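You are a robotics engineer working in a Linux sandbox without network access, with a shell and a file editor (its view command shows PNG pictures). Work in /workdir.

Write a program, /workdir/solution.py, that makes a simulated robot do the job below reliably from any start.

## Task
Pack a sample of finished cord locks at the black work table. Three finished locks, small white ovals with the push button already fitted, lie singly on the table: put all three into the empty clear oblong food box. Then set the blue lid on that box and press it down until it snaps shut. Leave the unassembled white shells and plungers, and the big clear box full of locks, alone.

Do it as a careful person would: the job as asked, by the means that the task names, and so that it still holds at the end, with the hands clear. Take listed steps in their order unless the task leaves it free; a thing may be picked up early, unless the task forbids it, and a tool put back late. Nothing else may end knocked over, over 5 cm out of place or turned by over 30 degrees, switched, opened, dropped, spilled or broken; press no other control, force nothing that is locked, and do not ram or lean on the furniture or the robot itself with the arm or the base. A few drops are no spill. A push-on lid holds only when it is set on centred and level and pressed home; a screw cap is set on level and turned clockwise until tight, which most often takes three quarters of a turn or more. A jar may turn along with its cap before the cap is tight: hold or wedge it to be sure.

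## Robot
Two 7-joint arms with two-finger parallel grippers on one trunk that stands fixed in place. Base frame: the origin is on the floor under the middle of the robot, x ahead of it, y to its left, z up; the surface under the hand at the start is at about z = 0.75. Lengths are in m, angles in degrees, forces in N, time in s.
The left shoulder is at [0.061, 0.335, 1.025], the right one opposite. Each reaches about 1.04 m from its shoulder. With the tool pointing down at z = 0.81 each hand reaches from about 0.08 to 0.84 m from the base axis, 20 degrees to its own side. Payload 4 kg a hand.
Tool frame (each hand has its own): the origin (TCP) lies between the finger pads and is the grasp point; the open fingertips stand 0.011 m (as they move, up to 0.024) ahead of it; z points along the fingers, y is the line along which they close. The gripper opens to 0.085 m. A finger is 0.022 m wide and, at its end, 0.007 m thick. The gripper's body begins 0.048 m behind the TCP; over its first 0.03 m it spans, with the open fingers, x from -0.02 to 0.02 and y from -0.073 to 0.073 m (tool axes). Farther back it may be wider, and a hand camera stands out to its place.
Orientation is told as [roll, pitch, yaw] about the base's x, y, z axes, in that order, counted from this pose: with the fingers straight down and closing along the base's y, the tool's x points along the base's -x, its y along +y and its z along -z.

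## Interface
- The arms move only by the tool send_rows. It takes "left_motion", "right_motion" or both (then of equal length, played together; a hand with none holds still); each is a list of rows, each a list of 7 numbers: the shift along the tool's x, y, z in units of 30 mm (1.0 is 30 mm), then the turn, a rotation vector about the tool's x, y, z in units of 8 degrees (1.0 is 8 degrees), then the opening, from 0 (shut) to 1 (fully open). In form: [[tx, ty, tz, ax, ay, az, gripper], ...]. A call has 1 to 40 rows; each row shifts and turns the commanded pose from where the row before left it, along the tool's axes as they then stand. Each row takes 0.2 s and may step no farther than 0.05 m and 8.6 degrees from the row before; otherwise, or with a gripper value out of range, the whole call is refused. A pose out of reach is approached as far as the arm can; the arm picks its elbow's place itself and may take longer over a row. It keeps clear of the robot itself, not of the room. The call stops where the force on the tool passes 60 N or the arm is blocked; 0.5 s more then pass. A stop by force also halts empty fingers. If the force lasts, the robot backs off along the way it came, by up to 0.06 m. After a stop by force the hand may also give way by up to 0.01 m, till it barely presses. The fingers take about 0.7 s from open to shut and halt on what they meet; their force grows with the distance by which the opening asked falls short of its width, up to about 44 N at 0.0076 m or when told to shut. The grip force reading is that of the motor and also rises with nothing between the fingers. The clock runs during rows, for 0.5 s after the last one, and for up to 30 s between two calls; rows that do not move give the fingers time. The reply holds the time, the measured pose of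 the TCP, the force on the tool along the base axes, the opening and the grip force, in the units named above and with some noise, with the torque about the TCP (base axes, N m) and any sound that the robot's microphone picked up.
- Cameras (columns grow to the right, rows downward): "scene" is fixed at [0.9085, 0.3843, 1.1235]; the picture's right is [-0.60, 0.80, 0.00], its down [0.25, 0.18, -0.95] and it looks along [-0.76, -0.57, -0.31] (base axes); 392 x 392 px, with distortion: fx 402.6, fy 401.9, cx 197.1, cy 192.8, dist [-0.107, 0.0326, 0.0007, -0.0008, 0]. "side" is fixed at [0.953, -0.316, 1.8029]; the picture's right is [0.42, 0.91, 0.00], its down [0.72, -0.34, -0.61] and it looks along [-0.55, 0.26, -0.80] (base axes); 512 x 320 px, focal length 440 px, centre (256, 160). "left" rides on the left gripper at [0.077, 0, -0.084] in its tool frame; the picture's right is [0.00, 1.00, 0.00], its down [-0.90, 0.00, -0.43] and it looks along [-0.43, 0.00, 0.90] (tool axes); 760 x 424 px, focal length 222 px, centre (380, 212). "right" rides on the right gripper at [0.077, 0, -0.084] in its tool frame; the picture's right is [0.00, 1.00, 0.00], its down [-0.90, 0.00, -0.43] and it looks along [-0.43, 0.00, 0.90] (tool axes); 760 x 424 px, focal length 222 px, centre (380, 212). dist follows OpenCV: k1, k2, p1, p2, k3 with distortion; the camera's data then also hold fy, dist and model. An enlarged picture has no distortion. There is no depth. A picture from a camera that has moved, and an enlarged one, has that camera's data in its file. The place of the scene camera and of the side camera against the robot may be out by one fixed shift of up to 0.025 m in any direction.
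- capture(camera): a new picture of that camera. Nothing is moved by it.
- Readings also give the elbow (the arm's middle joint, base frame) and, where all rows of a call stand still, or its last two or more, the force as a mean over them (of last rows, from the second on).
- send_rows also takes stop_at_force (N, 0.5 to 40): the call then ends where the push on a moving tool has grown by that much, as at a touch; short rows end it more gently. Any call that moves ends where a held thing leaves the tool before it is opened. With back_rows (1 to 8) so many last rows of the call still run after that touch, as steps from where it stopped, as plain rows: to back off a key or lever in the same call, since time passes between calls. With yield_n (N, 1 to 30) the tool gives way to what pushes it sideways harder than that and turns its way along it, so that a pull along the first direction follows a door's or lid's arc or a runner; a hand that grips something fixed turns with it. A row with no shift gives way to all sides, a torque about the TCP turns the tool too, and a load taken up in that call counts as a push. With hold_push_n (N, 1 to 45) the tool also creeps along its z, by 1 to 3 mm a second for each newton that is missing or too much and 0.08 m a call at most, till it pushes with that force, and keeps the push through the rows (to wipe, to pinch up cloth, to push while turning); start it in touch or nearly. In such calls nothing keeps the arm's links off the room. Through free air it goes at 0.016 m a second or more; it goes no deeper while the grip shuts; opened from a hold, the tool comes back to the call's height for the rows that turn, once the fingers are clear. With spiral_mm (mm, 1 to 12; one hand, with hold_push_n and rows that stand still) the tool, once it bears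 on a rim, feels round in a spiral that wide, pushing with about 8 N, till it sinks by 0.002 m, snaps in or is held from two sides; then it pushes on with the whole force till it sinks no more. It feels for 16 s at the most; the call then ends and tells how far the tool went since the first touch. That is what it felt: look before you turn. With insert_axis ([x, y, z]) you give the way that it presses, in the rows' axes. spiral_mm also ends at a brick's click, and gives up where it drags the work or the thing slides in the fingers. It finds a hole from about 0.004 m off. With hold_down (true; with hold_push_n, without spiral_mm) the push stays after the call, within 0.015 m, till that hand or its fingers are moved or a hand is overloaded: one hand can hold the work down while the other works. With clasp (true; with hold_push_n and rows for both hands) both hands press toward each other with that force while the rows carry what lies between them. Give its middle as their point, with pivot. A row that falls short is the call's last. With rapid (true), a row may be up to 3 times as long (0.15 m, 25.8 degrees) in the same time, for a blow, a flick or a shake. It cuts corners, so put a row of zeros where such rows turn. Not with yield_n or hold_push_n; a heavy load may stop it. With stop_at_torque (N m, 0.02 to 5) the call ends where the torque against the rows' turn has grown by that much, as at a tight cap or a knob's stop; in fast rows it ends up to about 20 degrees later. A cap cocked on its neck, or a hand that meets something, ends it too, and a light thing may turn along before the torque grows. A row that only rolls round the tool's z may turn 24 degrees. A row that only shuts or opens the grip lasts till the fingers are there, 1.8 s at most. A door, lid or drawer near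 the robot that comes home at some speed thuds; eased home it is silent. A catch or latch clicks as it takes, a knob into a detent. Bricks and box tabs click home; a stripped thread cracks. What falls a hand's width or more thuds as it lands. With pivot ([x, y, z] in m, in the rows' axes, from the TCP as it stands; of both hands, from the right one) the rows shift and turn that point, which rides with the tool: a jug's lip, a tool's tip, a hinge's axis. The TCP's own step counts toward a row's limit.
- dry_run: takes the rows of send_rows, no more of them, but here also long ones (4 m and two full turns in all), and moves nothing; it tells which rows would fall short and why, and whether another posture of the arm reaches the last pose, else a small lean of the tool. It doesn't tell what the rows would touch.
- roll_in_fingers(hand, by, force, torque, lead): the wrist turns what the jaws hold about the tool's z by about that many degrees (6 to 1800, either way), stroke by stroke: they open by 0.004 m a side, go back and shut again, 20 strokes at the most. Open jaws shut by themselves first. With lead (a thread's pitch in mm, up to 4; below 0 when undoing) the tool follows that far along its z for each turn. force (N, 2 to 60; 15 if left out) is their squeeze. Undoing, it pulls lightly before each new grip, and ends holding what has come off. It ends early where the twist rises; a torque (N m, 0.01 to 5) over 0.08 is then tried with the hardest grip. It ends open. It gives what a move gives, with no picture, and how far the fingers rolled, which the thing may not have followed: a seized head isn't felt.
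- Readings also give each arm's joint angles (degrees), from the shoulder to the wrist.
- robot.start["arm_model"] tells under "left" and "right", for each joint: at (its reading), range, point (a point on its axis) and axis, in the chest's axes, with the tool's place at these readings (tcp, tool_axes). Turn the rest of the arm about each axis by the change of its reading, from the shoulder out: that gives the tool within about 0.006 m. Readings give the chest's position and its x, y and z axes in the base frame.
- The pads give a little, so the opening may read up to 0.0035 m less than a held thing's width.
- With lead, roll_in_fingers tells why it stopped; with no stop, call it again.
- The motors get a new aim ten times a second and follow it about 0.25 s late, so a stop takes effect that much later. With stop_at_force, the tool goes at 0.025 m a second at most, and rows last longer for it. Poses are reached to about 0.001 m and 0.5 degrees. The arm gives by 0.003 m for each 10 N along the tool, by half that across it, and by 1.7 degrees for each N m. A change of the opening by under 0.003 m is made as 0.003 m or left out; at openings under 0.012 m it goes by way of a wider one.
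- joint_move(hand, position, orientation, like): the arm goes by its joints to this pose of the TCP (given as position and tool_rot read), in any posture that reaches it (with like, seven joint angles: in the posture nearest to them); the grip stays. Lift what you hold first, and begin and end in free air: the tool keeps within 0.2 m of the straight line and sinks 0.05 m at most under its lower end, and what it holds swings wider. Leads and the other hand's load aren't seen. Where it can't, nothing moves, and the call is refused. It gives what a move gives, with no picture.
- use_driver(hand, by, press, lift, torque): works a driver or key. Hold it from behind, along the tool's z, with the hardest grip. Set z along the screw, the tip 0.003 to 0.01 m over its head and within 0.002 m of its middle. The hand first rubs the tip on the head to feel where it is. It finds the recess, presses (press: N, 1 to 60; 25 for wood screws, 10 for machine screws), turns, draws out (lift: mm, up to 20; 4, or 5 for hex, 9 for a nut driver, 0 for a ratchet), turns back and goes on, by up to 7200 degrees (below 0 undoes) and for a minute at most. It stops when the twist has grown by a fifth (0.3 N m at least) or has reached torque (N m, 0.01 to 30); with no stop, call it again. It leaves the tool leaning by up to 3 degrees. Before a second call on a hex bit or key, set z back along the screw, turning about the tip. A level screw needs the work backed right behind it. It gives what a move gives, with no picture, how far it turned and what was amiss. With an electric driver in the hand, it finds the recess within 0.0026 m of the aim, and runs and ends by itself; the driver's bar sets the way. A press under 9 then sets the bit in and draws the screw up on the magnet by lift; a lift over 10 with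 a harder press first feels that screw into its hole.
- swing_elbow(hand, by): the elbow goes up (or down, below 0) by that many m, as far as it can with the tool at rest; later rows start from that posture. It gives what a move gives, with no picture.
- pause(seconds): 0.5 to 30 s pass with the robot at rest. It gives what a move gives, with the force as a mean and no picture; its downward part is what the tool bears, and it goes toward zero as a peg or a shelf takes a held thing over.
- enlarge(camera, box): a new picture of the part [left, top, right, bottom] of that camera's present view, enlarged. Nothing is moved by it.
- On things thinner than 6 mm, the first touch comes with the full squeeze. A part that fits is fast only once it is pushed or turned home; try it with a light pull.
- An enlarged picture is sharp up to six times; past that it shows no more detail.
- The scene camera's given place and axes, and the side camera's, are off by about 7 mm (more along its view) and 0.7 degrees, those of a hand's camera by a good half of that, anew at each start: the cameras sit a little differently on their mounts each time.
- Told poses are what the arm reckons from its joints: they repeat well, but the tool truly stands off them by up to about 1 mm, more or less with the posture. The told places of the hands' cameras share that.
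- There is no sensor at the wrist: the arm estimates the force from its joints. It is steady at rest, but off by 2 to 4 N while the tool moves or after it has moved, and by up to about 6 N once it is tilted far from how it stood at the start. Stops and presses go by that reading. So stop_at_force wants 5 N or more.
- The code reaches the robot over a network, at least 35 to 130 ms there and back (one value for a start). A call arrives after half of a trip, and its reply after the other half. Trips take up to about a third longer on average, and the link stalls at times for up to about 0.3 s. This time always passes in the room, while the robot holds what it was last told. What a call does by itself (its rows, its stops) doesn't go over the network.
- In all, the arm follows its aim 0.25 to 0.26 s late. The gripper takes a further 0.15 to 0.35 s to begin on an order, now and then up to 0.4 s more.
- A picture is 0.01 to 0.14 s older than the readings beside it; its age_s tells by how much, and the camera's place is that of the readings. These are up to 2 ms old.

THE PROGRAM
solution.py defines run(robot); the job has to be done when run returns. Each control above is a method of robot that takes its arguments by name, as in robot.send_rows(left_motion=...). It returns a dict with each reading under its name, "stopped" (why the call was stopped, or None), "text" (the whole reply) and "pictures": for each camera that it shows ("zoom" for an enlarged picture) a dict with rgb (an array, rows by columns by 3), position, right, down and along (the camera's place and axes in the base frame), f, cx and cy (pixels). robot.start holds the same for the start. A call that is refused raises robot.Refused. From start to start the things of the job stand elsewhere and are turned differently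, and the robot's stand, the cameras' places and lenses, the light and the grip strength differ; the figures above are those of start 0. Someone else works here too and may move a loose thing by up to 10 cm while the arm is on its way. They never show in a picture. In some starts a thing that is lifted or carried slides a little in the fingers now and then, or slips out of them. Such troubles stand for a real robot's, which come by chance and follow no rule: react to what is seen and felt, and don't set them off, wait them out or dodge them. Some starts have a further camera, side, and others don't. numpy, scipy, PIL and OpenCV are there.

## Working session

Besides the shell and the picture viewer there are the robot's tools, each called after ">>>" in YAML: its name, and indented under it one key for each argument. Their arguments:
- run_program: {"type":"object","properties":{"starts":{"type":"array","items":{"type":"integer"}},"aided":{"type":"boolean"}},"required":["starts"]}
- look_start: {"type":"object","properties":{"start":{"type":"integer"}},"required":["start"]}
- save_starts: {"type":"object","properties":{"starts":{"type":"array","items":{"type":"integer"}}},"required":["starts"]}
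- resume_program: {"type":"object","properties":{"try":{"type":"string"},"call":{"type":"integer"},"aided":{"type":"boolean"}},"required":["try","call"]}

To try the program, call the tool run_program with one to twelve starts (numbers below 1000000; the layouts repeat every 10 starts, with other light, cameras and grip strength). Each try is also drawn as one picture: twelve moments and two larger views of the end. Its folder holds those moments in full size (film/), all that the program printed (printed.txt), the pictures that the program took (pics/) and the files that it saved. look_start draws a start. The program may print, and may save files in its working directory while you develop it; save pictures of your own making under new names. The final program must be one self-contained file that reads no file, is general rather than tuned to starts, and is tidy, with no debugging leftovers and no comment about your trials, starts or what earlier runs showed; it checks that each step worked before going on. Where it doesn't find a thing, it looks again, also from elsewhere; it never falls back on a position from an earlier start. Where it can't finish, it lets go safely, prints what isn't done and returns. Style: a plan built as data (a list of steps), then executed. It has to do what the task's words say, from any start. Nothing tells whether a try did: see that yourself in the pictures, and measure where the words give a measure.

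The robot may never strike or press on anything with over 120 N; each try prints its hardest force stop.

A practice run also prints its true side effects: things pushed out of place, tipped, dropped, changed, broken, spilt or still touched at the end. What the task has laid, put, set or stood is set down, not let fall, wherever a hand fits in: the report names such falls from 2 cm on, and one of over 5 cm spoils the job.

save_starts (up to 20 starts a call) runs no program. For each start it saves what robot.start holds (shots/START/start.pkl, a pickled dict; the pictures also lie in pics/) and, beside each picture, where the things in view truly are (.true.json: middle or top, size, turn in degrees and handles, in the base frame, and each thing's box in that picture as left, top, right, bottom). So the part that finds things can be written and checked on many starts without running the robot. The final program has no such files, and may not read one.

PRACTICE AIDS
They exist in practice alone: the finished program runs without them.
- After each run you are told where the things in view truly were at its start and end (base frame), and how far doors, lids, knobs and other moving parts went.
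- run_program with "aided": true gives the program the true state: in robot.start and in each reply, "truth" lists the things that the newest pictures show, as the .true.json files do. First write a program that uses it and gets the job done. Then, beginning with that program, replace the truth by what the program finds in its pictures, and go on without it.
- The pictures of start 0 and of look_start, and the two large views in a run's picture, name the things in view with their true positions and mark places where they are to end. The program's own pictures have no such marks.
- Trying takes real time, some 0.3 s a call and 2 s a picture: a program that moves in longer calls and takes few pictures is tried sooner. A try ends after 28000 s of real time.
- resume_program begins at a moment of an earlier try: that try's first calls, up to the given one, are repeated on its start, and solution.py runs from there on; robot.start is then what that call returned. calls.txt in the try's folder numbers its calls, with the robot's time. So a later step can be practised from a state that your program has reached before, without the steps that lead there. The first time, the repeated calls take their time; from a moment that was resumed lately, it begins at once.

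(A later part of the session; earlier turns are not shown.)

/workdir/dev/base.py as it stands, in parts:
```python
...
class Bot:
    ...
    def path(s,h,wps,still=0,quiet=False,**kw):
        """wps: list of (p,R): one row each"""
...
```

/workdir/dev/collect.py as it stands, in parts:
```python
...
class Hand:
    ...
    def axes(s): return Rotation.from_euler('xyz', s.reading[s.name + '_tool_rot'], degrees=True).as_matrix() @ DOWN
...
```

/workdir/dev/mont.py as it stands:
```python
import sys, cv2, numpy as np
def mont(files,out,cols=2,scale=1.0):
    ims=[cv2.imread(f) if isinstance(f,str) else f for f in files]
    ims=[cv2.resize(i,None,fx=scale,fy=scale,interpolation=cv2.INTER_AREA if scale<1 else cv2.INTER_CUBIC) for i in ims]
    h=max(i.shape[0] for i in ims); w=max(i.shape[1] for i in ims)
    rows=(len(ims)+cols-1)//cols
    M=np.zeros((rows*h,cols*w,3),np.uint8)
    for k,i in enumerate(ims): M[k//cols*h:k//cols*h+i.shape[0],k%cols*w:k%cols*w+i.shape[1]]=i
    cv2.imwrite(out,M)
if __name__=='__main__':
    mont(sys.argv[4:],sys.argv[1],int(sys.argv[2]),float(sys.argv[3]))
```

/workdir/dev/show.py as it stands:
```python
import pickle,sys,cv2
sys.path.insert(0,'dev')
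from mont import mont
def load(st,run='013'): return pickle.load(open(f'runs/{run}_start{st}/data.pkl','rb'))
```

View /workdir/dbg/m.png

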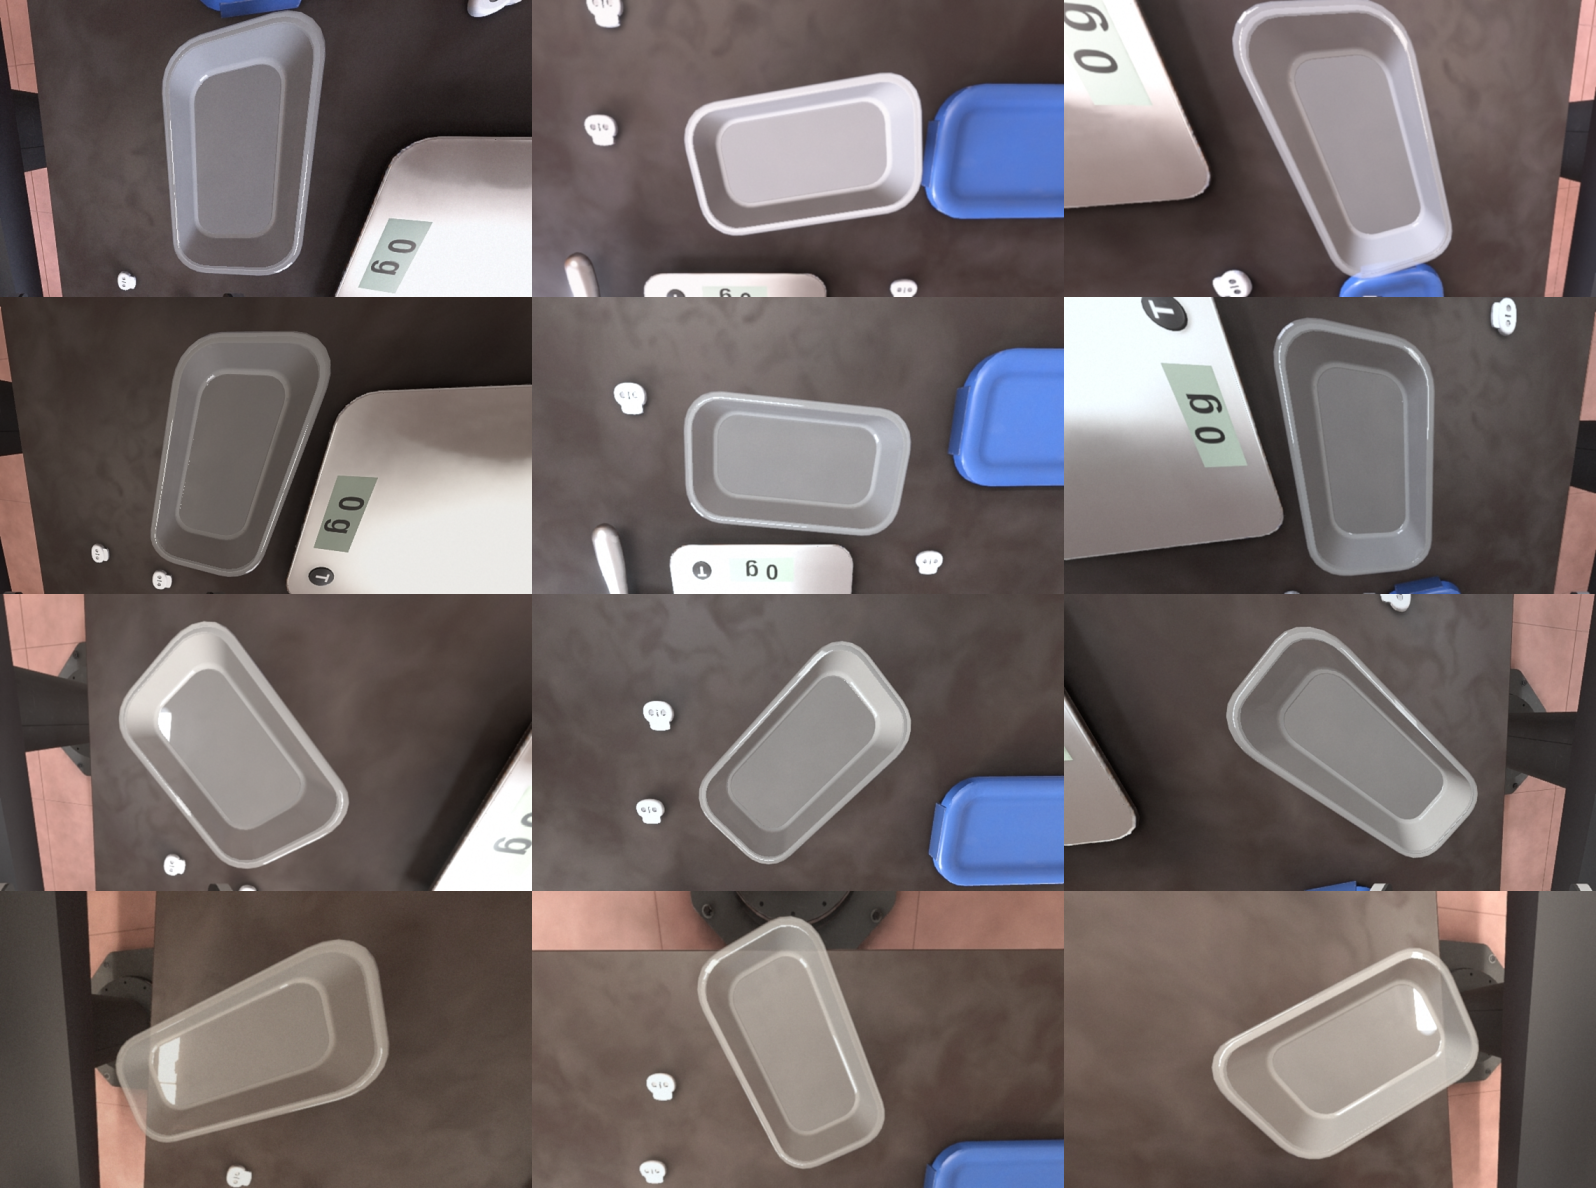

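View /workdir/dbg/m2.png

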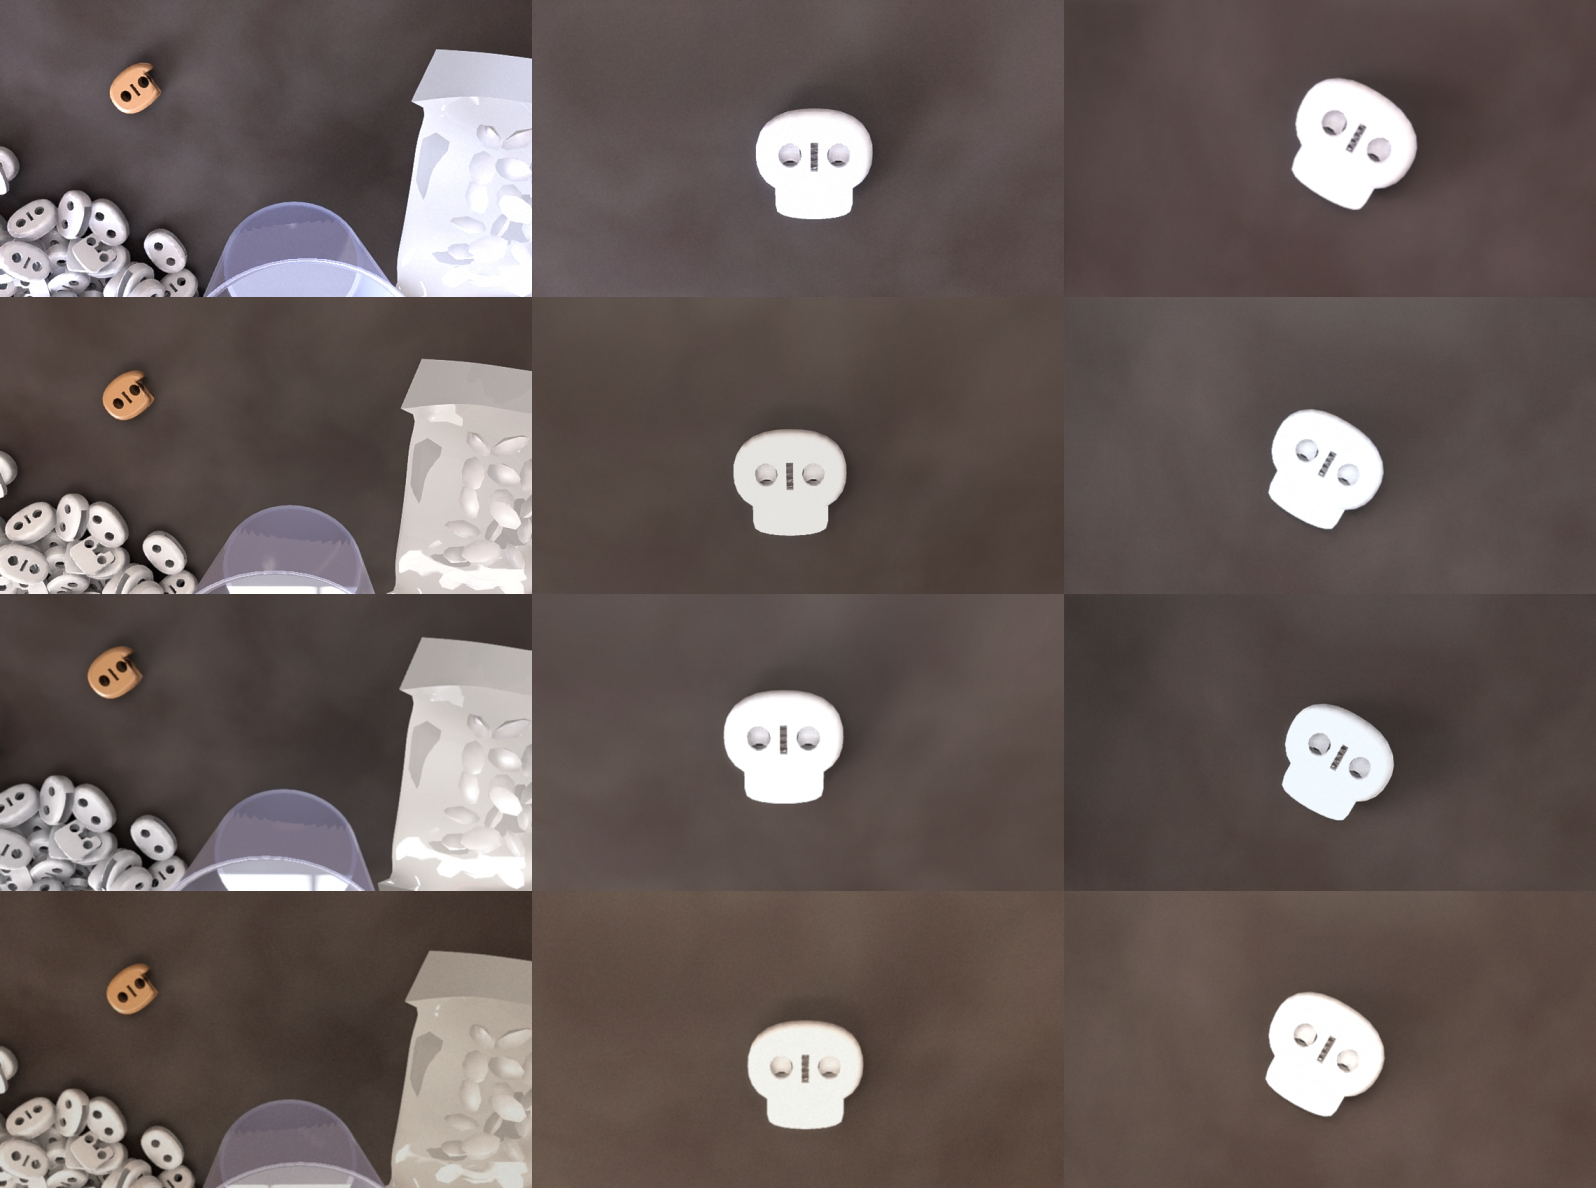

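```bash
cd /workdir; cat > dev/v0.py <<'E'
from typing import NamedTuple
import cv2
import numpy as np
from scipy.optimize import least_squares
from scipy.spatial.transform import Rotation
MM = 0.001
def turn(x=0.0, y=0.0, z=0.0):
    return Rotation.from_rotvec([x, y, z], degrees=True).as_matrix()
class Pose(NamedTuple):
    place: np.ndarray
    axes: np.ndarray
    def carry(self, points): return np.asarray(points) @ self.axes.T + self.place
    def local(self, points): return (np.asarray(points) - self.place) @ self.axes
    def __matmul__(self, other): return Pose(self.carry(other.place), self.axes @ other.axes)
    def inverse(self): return Pose(-self.place @ self.axes, self.axes.T)
    def nudged(self, by): return self @ Pose(np.asarray(by[:3]) * MM, turn(*by[3:]))
ORIGIN = Pose(np.zeros(3), np.eye(3))
class View:
    def __init__(self, picture, mount=ORIGIN, gap=0.085, ):
        self.rgb = picture["rgb"].astype(np.float32)
        self.told = Pose(np.array(picture["position"]), np.array([picture[k] for k in ("right", "down", "along")]).T)
        self.camera = self.told @ mount
        self.f = picture["f"]
        self.centre = np.array([picture["cx"], picture["cy"]]) - 0.5
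        self.gap = gap
    def pixels(self, points, camera=None):
        local = (camera or self.camera).local(points)
        return self.f * local[..., :2] / np.maximum(local[..., 2:], 1e-3) + self.centre
    def shows(self, pixels):
        u, v = np.moveaxis((pixels - self.centre) / self.f, -1, 0)
        clear = v < 0.06 + 0.6 * np.abs(np.abs(u) - (self.gap / 2 + 0.004) / 0.12)
        return clear & np.all((pixels > 1) & (pixels < np.array(self.rgb.shape[1::-1]) - 2), axis=-1)
def sample(image, pixels):
    return cv2.remap(image, pixels.astype(np.float32), None, cv2.INTER_LINEAR, borderMode=cv2.BORDER_REPLICATE)
class Oblong:
    def __init__(self, rings, shade, faint, plain_ends=True):
        self.shade, self.faint = shade, faint
        spots = []
        for s in (1, -1):
            spots += [(t, s, 90 * s) for t in np.linspace(-0.95, 0.95, 30)]
            if plain_ends: spots += [(s, t, 90 - 90 * s) for t in np.linspace(-0.9, 0.9, 16)]
        spots += [(np.sign(np.cos(np.radians(a))), np.sign(np.sin(np.radians(a))), a) for a in np.arange(4.5, 360, 9)]
        spots = np.array(spots); a = np.radians(spots[:, 2])
        self.normals = np.c_[np.cos(a), np.sin(a), 0 * a]
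        self.rings = MM * np.array([np.c_[spots[:, :2] * [l / 2 - r, w / 2 - r], z + 0 * a] + r * self.normals for l, w, r, z in rings])
    def silhouette(self, eye):
        rays = self.rings - eye
        out = np.sum(rays * self.normals, axis=-1) / np.abs(rays[..., 2])
        return self.rings[out.argmax(0), np.arange(len(self.normals))]
def brightness(rgb): return np.log(rgb.mean(-1) + 15)
def blueness(rgb): return (rgb[..., 2] - 0.6 * rgb[..., 0]) / 100
def find_edges(shape, view, pose, reach):
    points = shape.silhouette(pose.local(view.camera.place))
    along = np.cross([0, 0, 1], shape.normals)
    here = view.pixels(pose.carry(points))
    tangent = (view.pixels(pose.carry(points + MM * along)) - here)
    normal = tangent[:, ::-1] * [1, -1] / np.linalg.norm(tangent, axis=1, keepdims=True)
    normal *= np.sign(np.sum(normal * (view.pixels(pose.carry(points + MM * shape.normals)) - here), axis=1))[:, None]
    scale = view.f * MM / view.camera.local(pose.carry(points))[:, 2]     # px per mm
    step = max(reach / 24, 0.12)
    offsets = np.arange(-32, 33) * step
    line = here[:, None] + offsets[:, None] * (normal * scale[:, None])[:, None]
    image = cv2.GaussianBlur(shape.shade(view.rgb), (0, 0), max(0.7, 0.7 * step * np.median(scale)))
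    profile = np.mean([sample(image, line + t * tangent[:, None]) for t in (-1.2, -0.6, 0, 0.6, 1.2)], axis=0)
    k = int(np.clip(round(1.0 / np.median(scale) / step), 1, 6))
    fall = np.roll(profile, k, 1) - np.roll(profile, -k, 1)
    peak = (fall > np.roll(fall, 1, 1)) & (fall >= np.roll(fall, -1, 1)) & (np.abs(offsets) <= reach) & view.shows(line)
    peak &= fall > np.clip(0.4 * np.max(fall * peak, axis=1, keepdims=True), shape.faint, 2 * shape.faint)
    seen = view.shows(here)
    rows = np.flatnonzero(peak.any(1) & seen)
    at = len(offsets) - 1 - peak[rows, ::-1].argmax(1)
    a, b, c = (fall[rows, at + d] for d in (-1, 0, 1))
    offset = offsets[at] + step * 0.5 * (a - c) / (a - 2 * b + c)
    gauge = normal[rows] / scale[rows, None]
    return points[rows], gauge, np.sum(gauge * here[rows], axis=1) + offset, seen.sum()
def fit(shape, views, pose, slack, reaches=(9, 4, 2, 1.5), mount=None, mount_slack=(0,) * 6):
    slack = np.array([*slack, *mount_slack], float); free = slack > 0
    x = np.zeros(12); start = pose
    def unpack(values):
        x[free] = values * slack[free]
        return start.nudged(x[:6]), [v.camera if mount is None else v.told @ mount.nudged(x[6:]) for v in views]
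    def misses(values):
        pose, cameras = unpack(values)
        return np.concatenate([np.sum(g * v.pixels(pose.carry(p), c), axis=1) - e for v, c, (p, g, e, _) in zip(views, cameras, edges)])
    values = np.zeros(free.sum())
    for reach in reaches:
        edges = [find_edges(shape, v, pose, reach) for v in views]
        tol = max(reach / 5, 0.3)
        def cost(values):
            m = misses(values) / tol
            return np.r_[0.3 * np.sign(m) * np.sqrt(np.log1p(m * m)), values]
        values = least_squares(cost, values, max_nfev=25, ftol=1e-4).x
        pose, cameras = unpack(values)
        for v, c in zip(views, cameras): v.camera = c
    m = misses(values)
    return pose, dict(share=np.sum(np.abs(m) < 0.7) / max(1, sum(e[3] for e in edges)), seen=sum(e[3] for e in edges), m=m, edges=edges, x=x.copy())
def draw(shape, view, pose, edges=None, s=1):
    im = view.rgb.astype(np.uint8)[:, :, ::-1].copy()
    for p in view.pixels(pose.carry(shape.silhouette(pose.local(view.camera.place)))):
        cv2.circle(im, (int(p[0] * 16), int(p[1] * 16)), 12, (0, 255, 0), -1, cv2.LINE_AA, 4)
    return im
E
cat > dev/t1.py <<'E'
import sys,time; sys.path.insert(0,'dev')
from show import *; from v0 import *
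np.set_printoptions(precision=2,suppress=True,linewidth=200)
def truth(D,name):
    o=[o for o in D['start']['truth'] if o['name']==name][0]; return np.array(o['centre']),o['yaw']
L,W,R=[float(a) for a in sys.argv[1:4]]
BOX=Oblong([(L,W,R,-0.5)],brightness,0.03)
for st in (1,3,6,9):
    D=load(st); c,yaw=truth(D,'lidded box'); c[2]=0.811
    for hand in ('right','left'):
        views=[View(e['zoom']) for e in D['data'] if e['tag']=='box' and e['hand']==hand]
        t=time.time()
        pose,i=fit(BOX,views,Pose(c,turn(z=yaw)),(20,20,10,0,0,10),reaches=(12,9,5,3,2,1.5),mount=ORIGIN,mount_slack=(4,4,4,.6,.6,.6))
        P=np.concatenate([e[0] for e in i['edges']]); m=i['m']; ok=abs(m)<0.8
        side=(abs(P[:,0])<0.055)&ok; end=(abs(P[:,1])<0.02)&ok; cor=(abs(P[:,0])>0.069)&(abs(P[:,1])>0.034)&ok
        print(st,hand,i['x'],'share %.2f'%i['share'],'rms %.2f'%m[ok].std(),'side %.2f end %.2f cor %.2f'%(m[side].mean(),m[end].mean(),m[cor].mean()),'%.1fs'%(time.time()-t))
E
python3 dev/t1.py 162 90 20
```

```text
1 right [-0.62  0.43 -1.34  0.    0.   -0.31 -2.25  1.83  1.23  0.2  -0.08  0.03] share 0.70 rms 0.15 side -0.04 end -0.00 cor -0.26 0.3s
1 left [-0.58 -0.02  0.13  0.    0.   -0.48 -3.3   2.25  9.56 -0.2  -0.19  0.02] share 0.68 rms 0.23 side -0.10 end 0.07 cor -0.65 0.3s
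3 right [-0.47 -0.26 -1.36  0.    0.   -0.33  3.71  0.19 -6.05  0.52 -0.39 -0.01] share 0.70 rms 0.17 side -0.08 end 0.02 cor nan 0.2s
3 left [-0.39 -0.55  0.12  0.    0.   -0.41  0.52  0.87 -4.2   0.21  0.3   0.34] share 0.70 rms 0.19 side -0.11 end 0.05 cor nan 0.3s
6 right [-0.53 -0.56 -1.16  0.    0.   -0.08  3.24  3.19  1.65  0.01  0.   -0.03] share 0.70 rms 0.14 side -0.01 end -0.07 cor nan 0.2s
6 left [-0.08 -0.67 -0.9   0.    0.   -0.01 -0.87  1.1  -9.63 -0.25 -0.26  0.06] share 0.70 rms 0.17 side 0.00 end -0.09 cor nan 0.3s
9 right [ 0.56  0.32 -0.76  0.    0.    0.33  0.04 -2.86 -3.2  -0.39 -0.25  0.02] share 0.69 rms 0.23 side -0.11 end 0.14 cor -0.15 0.2s
9 left [-0.37 -0.91 -0.36  0.    0.    0.21  1.02 -1.01  2.25 -0.45 -0.22  0.09] share 0.70 rms 0.16 side -0.05 end 0.00 cor -0.70 0.3s/workdir/dev/t1.py:16: RuntimeWarning: Mean of empty slice.
  print(st,hand,i['x'],'share %.2f'%i['share'],'rms %.2f'%m[ok].std(),'side %.2f end %.2f cor %.2f'%(m[side].mean(),m[end].mean(),m[cor].mean()),'%.1fs'%(time.time()-t))
numpy/_core/_methods.py:144: RuntimeWarning: invalid value encountered in scalar divide
  ret = ret.dtype.type(ret / rcount)
```

```bash
cd /workdir; for r in 22 23 24; do python3 dev/t1.py 162 90 $r 2>/dev/null; echo; done
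```

```text
1 right [-0.62  0.43 -1.41  0.    0.   -0.32 -2.27  1.83  1.22  0.2  -0.07  0.04] share 0.73 rms 0.20 side -0.06 end -0.04 cor -0.79 0.3s
1 left [-0.58 -0.02 -0.03  0.    0.   -0.49 -3.31  2.17  9.56 -0.21 -0.19  0.03] share 0.73 rms 0.26 side -0.13 end 0.02 cor -0.77 0.3s
3 right [-0.46 -0.27 -1.47  0.    0.   -0.33  3.73  0.25 -6.04  0.54 -0.39 -0.01] share 0.73 rms 0.21 side -0.11 end -0.02 cor nan 0.2s
3 left [-0.38 -0.55 -0.03  0.    0.   -0.42  0.52  0.87 -4.16  0.21  0.3   0.34] share 0.73 rms 0.23 side -0.13 end 0.00 cor nan 0.3s
6 right [-0.53 -0.56 -1.27  0.    0.   -0.06  3.24  3.16  1.68  0.01  0.01 -0.04] share 0.75 rms 0.19 side -0.02 end -0.12 cor nan 0.2s
6 left [-0.08 -0.67 -1.03  0.    0.   -0.   -0.88  1.07 -9.61 -0.25 -0.25  0.05] share 0.74 rms 0.22 side -0.02 end -0.14 cor nan 0.3s
9 right [ 0.58  0.34 -1.06  0.    0.    0.33 -0.15 -2.9  -3.09 -0.39 -0.22  0.04] share 0.72 rms 0.26 side -0.15 end 0.08 cor nan 0.2s
9 left [-0.38 -0.9  -0.48  0.    0.    0.21  1.02 -1.08  2.27 -0.47 -0.22  0.09] share 0.73 rms 0.19 side -0.07 end -0.04 cor -0.27 0.3s

1 right [-0.62  0.42 -1.47  0.    0.   -0.33 -2.3   1.89  1.25  0.21 -0.07  0.05] share 0.77 rms 0.23 side -0.07 end -0.04 cor 0.78 0.3s
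1 left [-0.6  -0.02 -0.12  0.    0.   -0.48 -3.32  2.13  9.55 -0.22 -0.18  0.02] share 0.79 rms 0.30 side -0.15 end -0.00 cor 0.73 0.3s
3 right [-0.46 -0.27 -1.52  0.    0.   -0.33  3.77  0.24 -6.04  0.54 -0.4  -0.02] share 0.77 rms 0.25 side -0.12 end -0.02 cor 0.80 0.3s
3 left [-0.38 -0.54 -0.1   0.    0.   -0.42  0.53  0.91 -4.14  0.22  0.3   0.34] share 0.77 rms 0.27 side -0.14 end -0.00 cor 0.74 0.3s
6 right [-0.53 -0.56 -1.31  0.    0.   -0.07  3.24  3.16  1.67  0.01  0.01 -0.04] share 0.79 rms 0.24 side -0.03 end -0.12 cor 0.72 0.2s
6 left [-0.08 -0.67 -1.09  0.    0.    0.01 -0.9   1.07 -9.61 -0.25 -0.25  0.05] share 0.79 rms 0.26 side -0.03 end -0.15 cor 0.69 0.3s
9 right [ 0.6   0.32 -1.16  0.    0.    0.34 -0.06 -2.84 -3.1  -0.38 -0.24  0.02] share 0.79 rms 0.30 side -0.18 end 0.04 cor 0.70 0.2s
9 left [-0.37 -0.9  -0.51  0.    0.    0.22  1.01 -1.03  2.26 -0.45 -0.22  0.09] share 0.78 rms 0.24 side -0.08 end -0.04 cor 0.40 0.3s

1 right [-0.61  0.41 -1.53  0.    0.   -0.33 -2.31  1.91  1.25  0.22 -0.07  0.05] share 0.91 rms 0.29 side -0.08 end -0.08 cor 0.63 0.3s
1 left [-0.62 -0.02 -0.26  0.    0.   -0.47 -3.4   2.07  9.54 -0.23 -0.16  0.01] share 0.92 rms 0.31 side -0.18 end -0.06 cor 0.54 0.3s
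3 right [-0.46 -0.27 -1.57  0.    0.   -0.32  3.76  0.25 -6.04  0.54 -0.39 -0.02] share 0.93 rms 0.29 side -0.13 end -0.05 cor 0.58 0.2s
3 left [-0.37 -0.54 -0.2   0.    0.   -0.42  0.58  0.94 -4.13  0.23  0.29  0.33] share 0.92 rms 0.31 side -0.16 end -0.04 cor 0.56 0.3s
6 right [-0.53 -0.56 -1.37  0.    0.   -0.07  3.24  3.14  1.66  0.    0.01 -0.04] share 0.94 rms 0.28 side -0.04 end -0.15 cor 0.59 0.2s
6 left [-0.07 -0.68 -1.15  0.    0.    0.01 -0.85  1.07 -9.6  -0.24 -0.25  0.04] share 0.94 rms 0.29 side -0.04 end -0.17 cor 0.59 0.3s
9 right [ 0.62  0.33 -1.34  0.    0.    0.34 -0.15 -2.78 -3.06 -0.35 -0.22  0.03] share 0.93 rms 0.32 side -0.20 end -0.02 cor 0.53 0.2s
9 left [-0.38 -0.9  -0.56  0.    0.    0.22  0.99 -1.07  2.26 -0.46 -0.21  0.09] share 0.90 rms 0.29 side -0.09 end -0.07 cor 0.61 0.3s
```

```bash
cd /workdir; for r in 25.5 26.5; do python3 dev/t1.py 162 90 $r 2>/dev/null; echo; done
cat > dev/t2.py <<'E'
import sys,time; sys.path.insert(0,'dev')
from show import *; from v0 import *
np.set_printoptions(precision=2,suppress=True,linewidth=200)
def truth(D,name):
    o=[o for o in D['start']['truth'] if o['name']==name][0]; return np.array(o['centre']),o['yaw']
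BOX=Oblong([(162,90,26,-1.0)],brightness,0.03)
def rect(view,pose,w,h,res):
    g=np.stack(np.meshgrid((np.arange(w)-(w-1)/2)*res,-(np.arange(h)-(h-1)/2)*res),-1)*MM
    return sample(view.rgb,view.pixels(pose.carry(np.dstack([g,0*g[...,0]])))).astype(np.uint8)[:,:,::-1].copy()
ims=[]
for st in (6,9):
    D=load(st); c,yaw=truth(D,'lidded box'); c[2]=0.811
    views=[View(e['zoom']) for e in D['data'] if e['tag']=='box' and e['hand']=='left']
    pose,i=fit(BOX,views,Pose(c,turn(z=yaw)),(20,20,10,0,0,10),reaches=(12,9,5,3,2,1.5),mount=ORIGIN,mount_slack=(4,4,4,.6,.6,.6))
    mount=ORIGIN.nudged(i['x'][6:])
    ims.append(rect(views[2],pose,760,440,0.25))
    c,yaw=truth(D,'lid')
    for e in D['data']:
        if e['tag']=='lid': ims.append(e['zoom']['rgb'][:,:,::-1])
    ims+=[e['pic']['rgb'][:,:,::-1] for e in D['data'] if e['tag']=='boxside']
    ims.append(rect(View([e for e in D['data'] if e['tag']=='lock'][0]['zoom'],mount),Pose(np.array([.49,-.18,.754]),np.eye(3)),760,440,0.1))
mont(ims,'dbg/m.png',3,0.7)
E
python3 dev/t2.py
```

```text
1 right [-0.61  0.42 -1.45  0.    0.   -0.3  -2.23  1.86  1.21  0.21 -0.08  0.03] share 1.00 rms 0.13 side -0.07 end -0.07 cor 0.14 0.3s
1 left [-0.63 -0.02 -0.03  0.    0.   -0.44 -3.4   2.24  9.57 -0.19 -0.16  0.01] share 0.99 rms 0.22 side -0.13 end 0.01 cor 0.12 0.3s
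3 right [-0.45 -0.28 -1.46  0.    0.   -0.32  3.75  0.32 -6.05  0.56 -0.39 -0.01] share 1.00 rms 0.14 side -0.11 end -0.02 cor 0.11 0.2s
3 left [-0.39 -0.55  0.03  0.    0.   -0.41  0.43  0.83 -4.24  0.2   0.31  0.36] share 1.00 rms 0.17 side -0.13 end -0.01 cor 0.13 0.3s
6 right [-0.51 -0.57 -1.23  0.    0.   -0.07  3.3   3.27  1.69  0.03 -0.   -0.04] share 1.00 rms 0.12 side -0.02 end -0.11 cor 0.09 0.2s
6 left [-0.05 -0.67 -0.9   0.    0.   -0.02 -0.81  1.1  -9.7  -0.25 -0.28  0.07] share 1.00 rms 0.13 side -0.01 end -0.12 cor 0.10 0.3s
9 right [ 0.58  0.35 -0.9   0.    0.    0.31  0.09 -2.94 -3.25 -0.41 -0.26  0.02] share 0.99 rms 0.20 side -0.15 end 0.08 cor 0.12 0.2s
9 left [-0.37 -0.88 -0.49  0.    0.    0.2   1.03 -1.    2.26 -0.45 -0.22  0.09] share 1.00 rms 0.16 side -0.08 end -0.05 cor 0.16 0.3s

1 right [-0.61  0.43 -1.16  0.    0.   -0.3  -2.18  1.82  1.21  0.19 -0.09  0.02] share 1.00 rms 0.12 side -0.01 end 0.03 cor -0.18 0.2s
1 left [-0.61 -0.03  0.3   0.    0.   -0.43 -3.4   2.41  9.64 -0.16 -0.15 -0.  ] share 0.98 rms 0.22 side -0.06 end 0.13 cor -0.18 0.3s
3 right [-0.45 -0.27 -1.14  0.    0.   -0.34  3.71  0.27 -6.06  0.54 -0.39  0.  ] share 1.00 rms 0.13 side -0.05 end 0.08 cor -0.21 0.2s
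3 left [-0.4  -0.55  0.34  0.    0.   -0.41  0.41  0.82 -4.24  0.19  0.32  0.37] share 1.00 rms 0.16 side -0.07 end 0.10 cor -0.19 0.3s
6 right [-0.51 -0.56 -0.94  0.    0.   -0.07  3.26  3.26  1.67  0.02  0.   -0.03] share 1.00 rms 0.13 side 0.04 end -0.01 cor -0.24 0.2s
6 left [-0.05 -0.66 -0.58  0.    0.   -0.03 -0.81  1.17 -9.68 -0.24 -0.28  0.08] share 1.00 rms 0.13 side 0.05 end -0.01 cor -0.21 0.3s
9 right [ 0.55  0.35 -0.5   0.    0.    0.32  0.03 -2.87 -3.25 -0.4  -0.25  0.02] share 0.96 rms 0.20 side -0.07 end 0.18 cor -0.17 0.2s
9 left [-0.37 -0.88 -0.2   0.    0.    0.18  1.04 -0.95  2.26 -0.44 -0.22  0.09] share 1.00 rms 0.14 side -0.02 end 0.05 cor -0.18 0.3s
```

View /workdir/dbg/m.png

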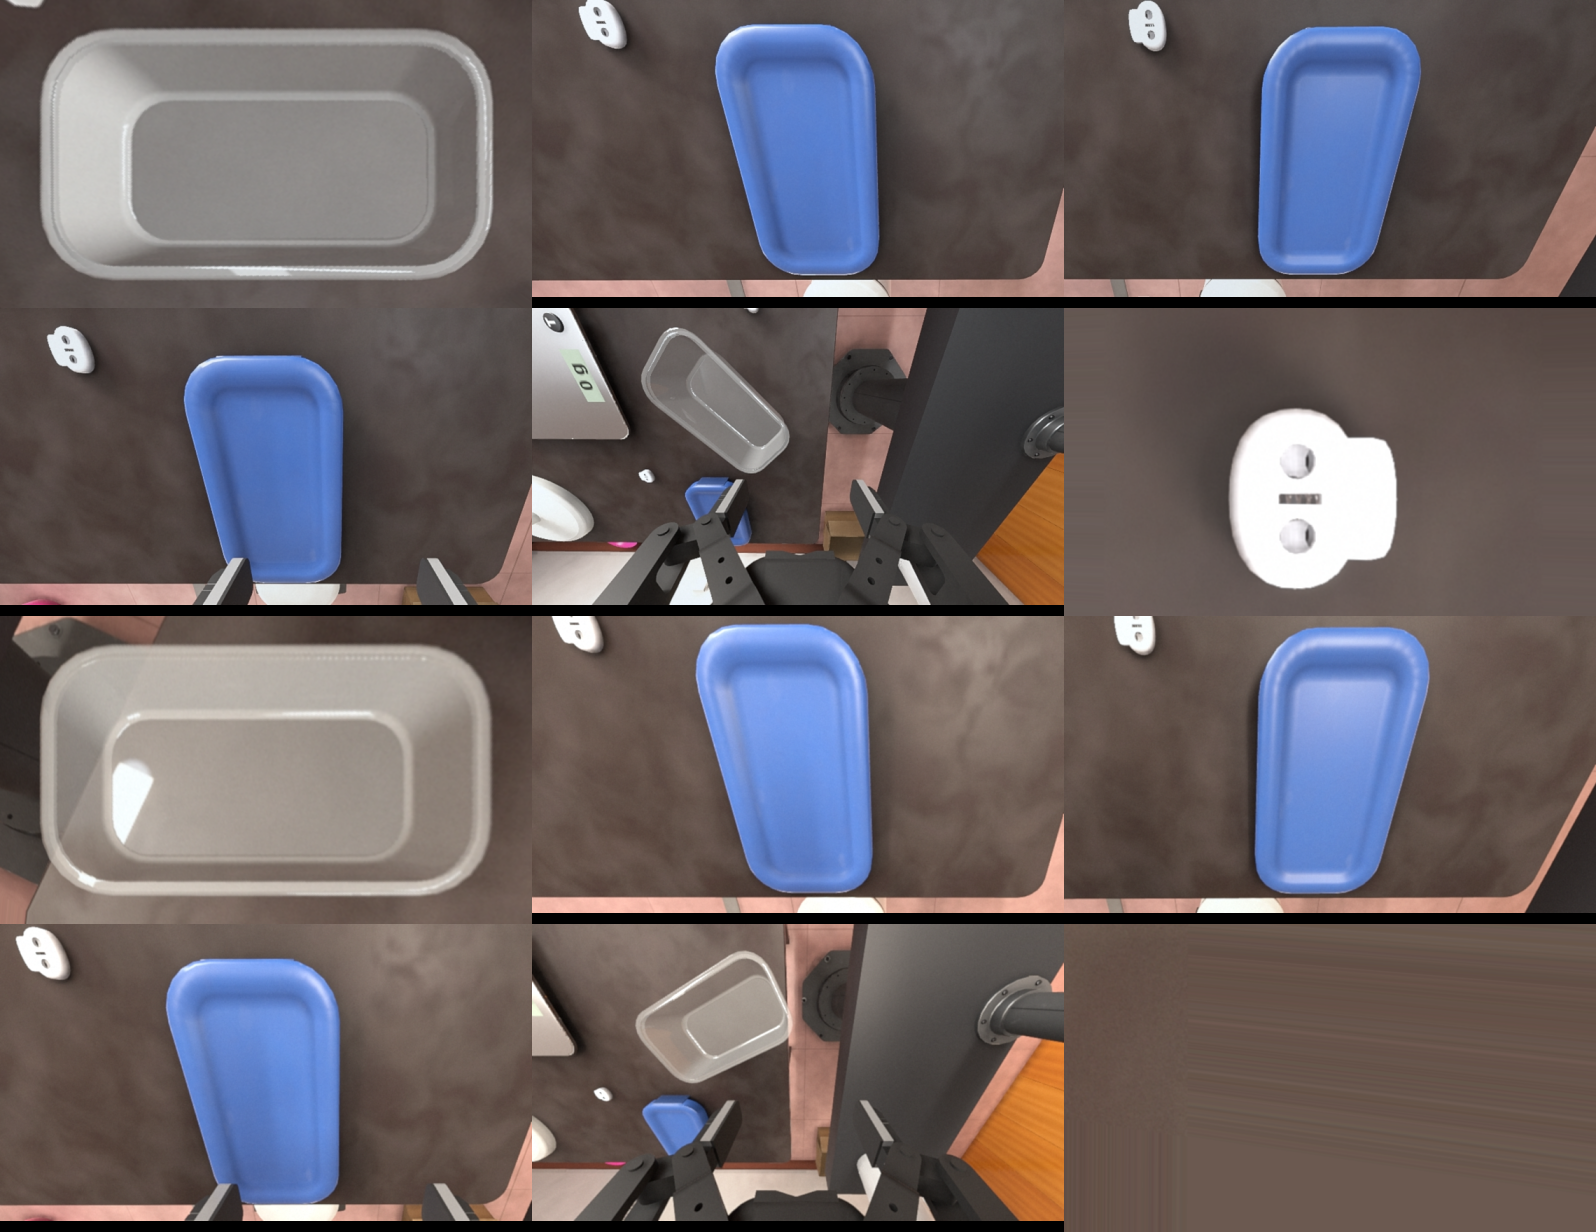

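```bash
cd /workdir; cat > dev/t3.py <<'E'
import sys,time; sys.path.insert(0,'dev')
from show import *; from v0 import *
import warnings; warnings.simplefilter('ignore')
np.set_printoptions(precision=2,suppress=True,linewidth=200)
def truth(D,name):
    o=[o for o in D['start']['truth'] if o['name']==name][0]; return np.array(o['centre']),o['yaw']
BOX=Oblong([(162,90,26,-1.3)],brightness,0.03)
def lidshape(L,W,R,z1,a,flare=0):
    rings=[(L,W,R,0.5)]+[(L-2*(flare+a*(1-np.cos(t))),W-2*(flare+a*(1-np.cos(t))),R-flare-a*(1-np.cos(t)),z1+(17-z1)*np.sin(t)) for t in np.radians([0,15,30,45,60])]
    return Oblong(rings,blueness,0.1,plain_ends=False)
S=[]
for st in (1,3,6,9):
    D=load(st); c,yaw=truth(D,'lidded box'); c[2]=0.811
    views=[View(e['zoom']) for e in D['data'] if e['tag']=='box' and e['hand']=='left']
    pose,i=fit(BOX,views,Pose(c,turn(z=yaw)),(20,20,10,0,0,10),reaches=(12,9,5,3,2,1.5),mount=ORIGIN,mount_slack=(4,4,4,.6,.6,.6))
    mount=ORIGIN.nudged(i['x'][6:])
    c,yaw=truth(D,'lid'); c[2]=0.755
    S.append((st,Pose(c,turn(z=-90)@turn(y=-3.4)),[View(e['zoom'],mount) for e in D['data'] if e['tag']=='lid']))
if __name__=='__main__':
  for prm in [(170,98,30,11,6),(170,98,30,12,5),(170,98,30,13,4),(170,98,29,12,5),(170,98,28,12,5),(169,97,29,12,5),(170,98,30,12,5,1)]:
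    LID=lidshape(*prm); print(prm)
    for st,p0,views in S:
        pose,i=fit(LID,views,p0,(20,20,10,10,10,10),reaches=(9,5,3,2,1.5))
        P=np.concatenate([e[0] for e in i['edges']]); m=i['m']; ok=abs(m)<1.2
        side=(abs(P[:,0])<0.055)&ok; end=(abs(P[:,1])<0.028)&ok; cor=(abs(P[:,0])>0.069)&(abs(P[:,1])>0.034)&ok
        print('  ',st,i['x'][:6],'share %.2f'%i['share'],'rms %.2f'%m[ok].std(),'side %.2f end %.2f cor %.2f'%(m[side].mean(),m[end].mean(),m[cor].mean()))
E
python3 dev/t3.py; python3 dev/mont.py dbg/m.png 2 1.0 runs/002_start0/{b_sidez,c_tabz}.png
```

```text
(170, 98, 30, 11, 6)
   1 [ 0.37 -0.21  2.64  0.44  0.03 -0.05] share 1.00 rms 0.18 side -0.09 end -0.15 cor 0.04
   3 [-0.22 -0.5   2.69 -0.02  0.01 -0.01] share 1.00 rms 0.17 side -0.10 end -0.03 cor 0.01
   6 [ 1.35 -0.47  1.99 -0.28 -0.19  0.16] share 1.00 rms 0.16 side -0.06 end -0.03 cor 0.07
   9 [ 1.85  0.06  2.22  0.5  -0.08  0.03] share 1.00 rms 0.14 side -0.07 end -0.02 cor 0.02
(170, 98, 30, 12, 5)
   1 [ 0.35 -0.2   1.92  0.41  0.02 -0.06] share 1.00 rms 0.17 side -0.08 end -0.15 cor 0.05
   3 [-0.24 -0.49  1.95 -0.05  0.02 -0.02] share 1.00 rms 0.16 side -0.09 end -0.03 cor 0.01
   6 [ 1.33 -0.48  1.24 -0.3  -0.18  0.16] share 1.00 rms 0.15 side -0.05 end -0.03 cor 0.07
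   9 [ 1.82  0.07  1.49  0.49 -0.09  0.03] share 1.00 rms 0.13 side -0.06 end -0.00 cor 0.02
(170, 98, 30, 13, 4)
   1 [ 0.33 -0.2   1.2   0.38  0.03 -0.06] share 1.00 rms 0.16 side -0.06 end -0.13 cor 0.08
   3 [-0.26 -0.49  1.21 -0.06  0.01 -0.02] share 1.00 rms 0.15 side -0.08 end -0.02 cor 0.02
   6 [ 1.31 -0.48  0.5  -0.3  -0.16  0.16] share 1.00 rms 0.14 side -0.03 end -0.03 cor 0.08
   9 [ 1.79  0.07  0.76  0.49 -0.09  0.03] share 1.00 rms 0.12 side -0.04 end 0.00 cor 0.03
(170, 98, 29, 12, 5)
   1 [ 0.21 -0.18  1.81  0.38 -0.11 -0.08] share 0.97 rms 0.25 side -0.11 end -0.14 cor 0.39
   3 [-0.43 -0.48  1.76  0.01 -0.15 -0.04] share 1.00 rms 0.24 side -0.13 end -0.08 cor 0.30
   6 [ 1.12 -0.46  1.04 -0.21 -0.42  0.13] share 1.00 rms 0.24 side -0.09 end -0.07 cor 0.35
   9 [ 1.59  0.08  1.35  0.6  -0.18  0.01] share 1.00 rms 0.22 side -0.09 end -0.08 cor 0.34
(170, 98, 28, 12, 5)
   1 [ 0.38 -0.18  1.81  0.38 -0.17 -0.1 ] share 0.86 rms 0.36 side -0.11 end 0.02 cor 0.70
   3 [-0.8  -0.49  1.84 -0.05 -0.03 -0.04] share 0.90 rms 0.38 side -0.12 end -0.10 cor 0.66
   6 [ 0.99 -0.45  0.91 -0.06 -0.63  0.1 ] share 0.92 rms 0.37 side -0.11 end -0.03 cor 0.66
   9 [ 1.29  0.09  1.39  0.57 -0.12 -0.01] share 0.89 rms 0.37 side -0.07 end -0.07 cor 0.71
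(169, 97, 29, 12, 5)
   1 [ 0.44 -0.48  2.79  1.52  0.06 -0.05] share 0.86 rms 0.39 side -0.24 end -0.23 cor 0.12
   3 [-0.05 -0.74  2.8   1.03  0.12  0.03] share 0.87 rms 0.39 side -0.29 end -0.11 cor 0.09
   6 [ 1.51 -0.65  2.12  0.61 -0.12  0.18] share 0.91 rms 0.34 side -0.27 end -0.09 cor 0.14
   9 [ 1.99 -0.19  2.32  1.57  0.03  0.07] share 0.88 rms 0.36 side -0.25 end -0.11 cor 0.10
(170, 98, 30, 12, 5, 1)
   1 [ 0.91 -0.28  3.63  0.68  0.12 -0.08] share 0.92 rms 0.34 side -0.21 end -0.39 cor -0.06
   3 [ 0.24 -0.61  3.74  0.43  0.18  0.02] share 0.97 rms 0.28 side -0.15 end -0.23 cor -0.02
   6 [ 1.8  -0.57  3.11  0.19 -0.03  0.19] share 0.97 rms 0.27 side -0.11 end -0.17 cor 0.06
   9 [ 2.3  -0.01  3.21  0.77  0.06  0.04] share 0.96 rms 0.26 side -0.13 end -0.23 cor -0.05
```

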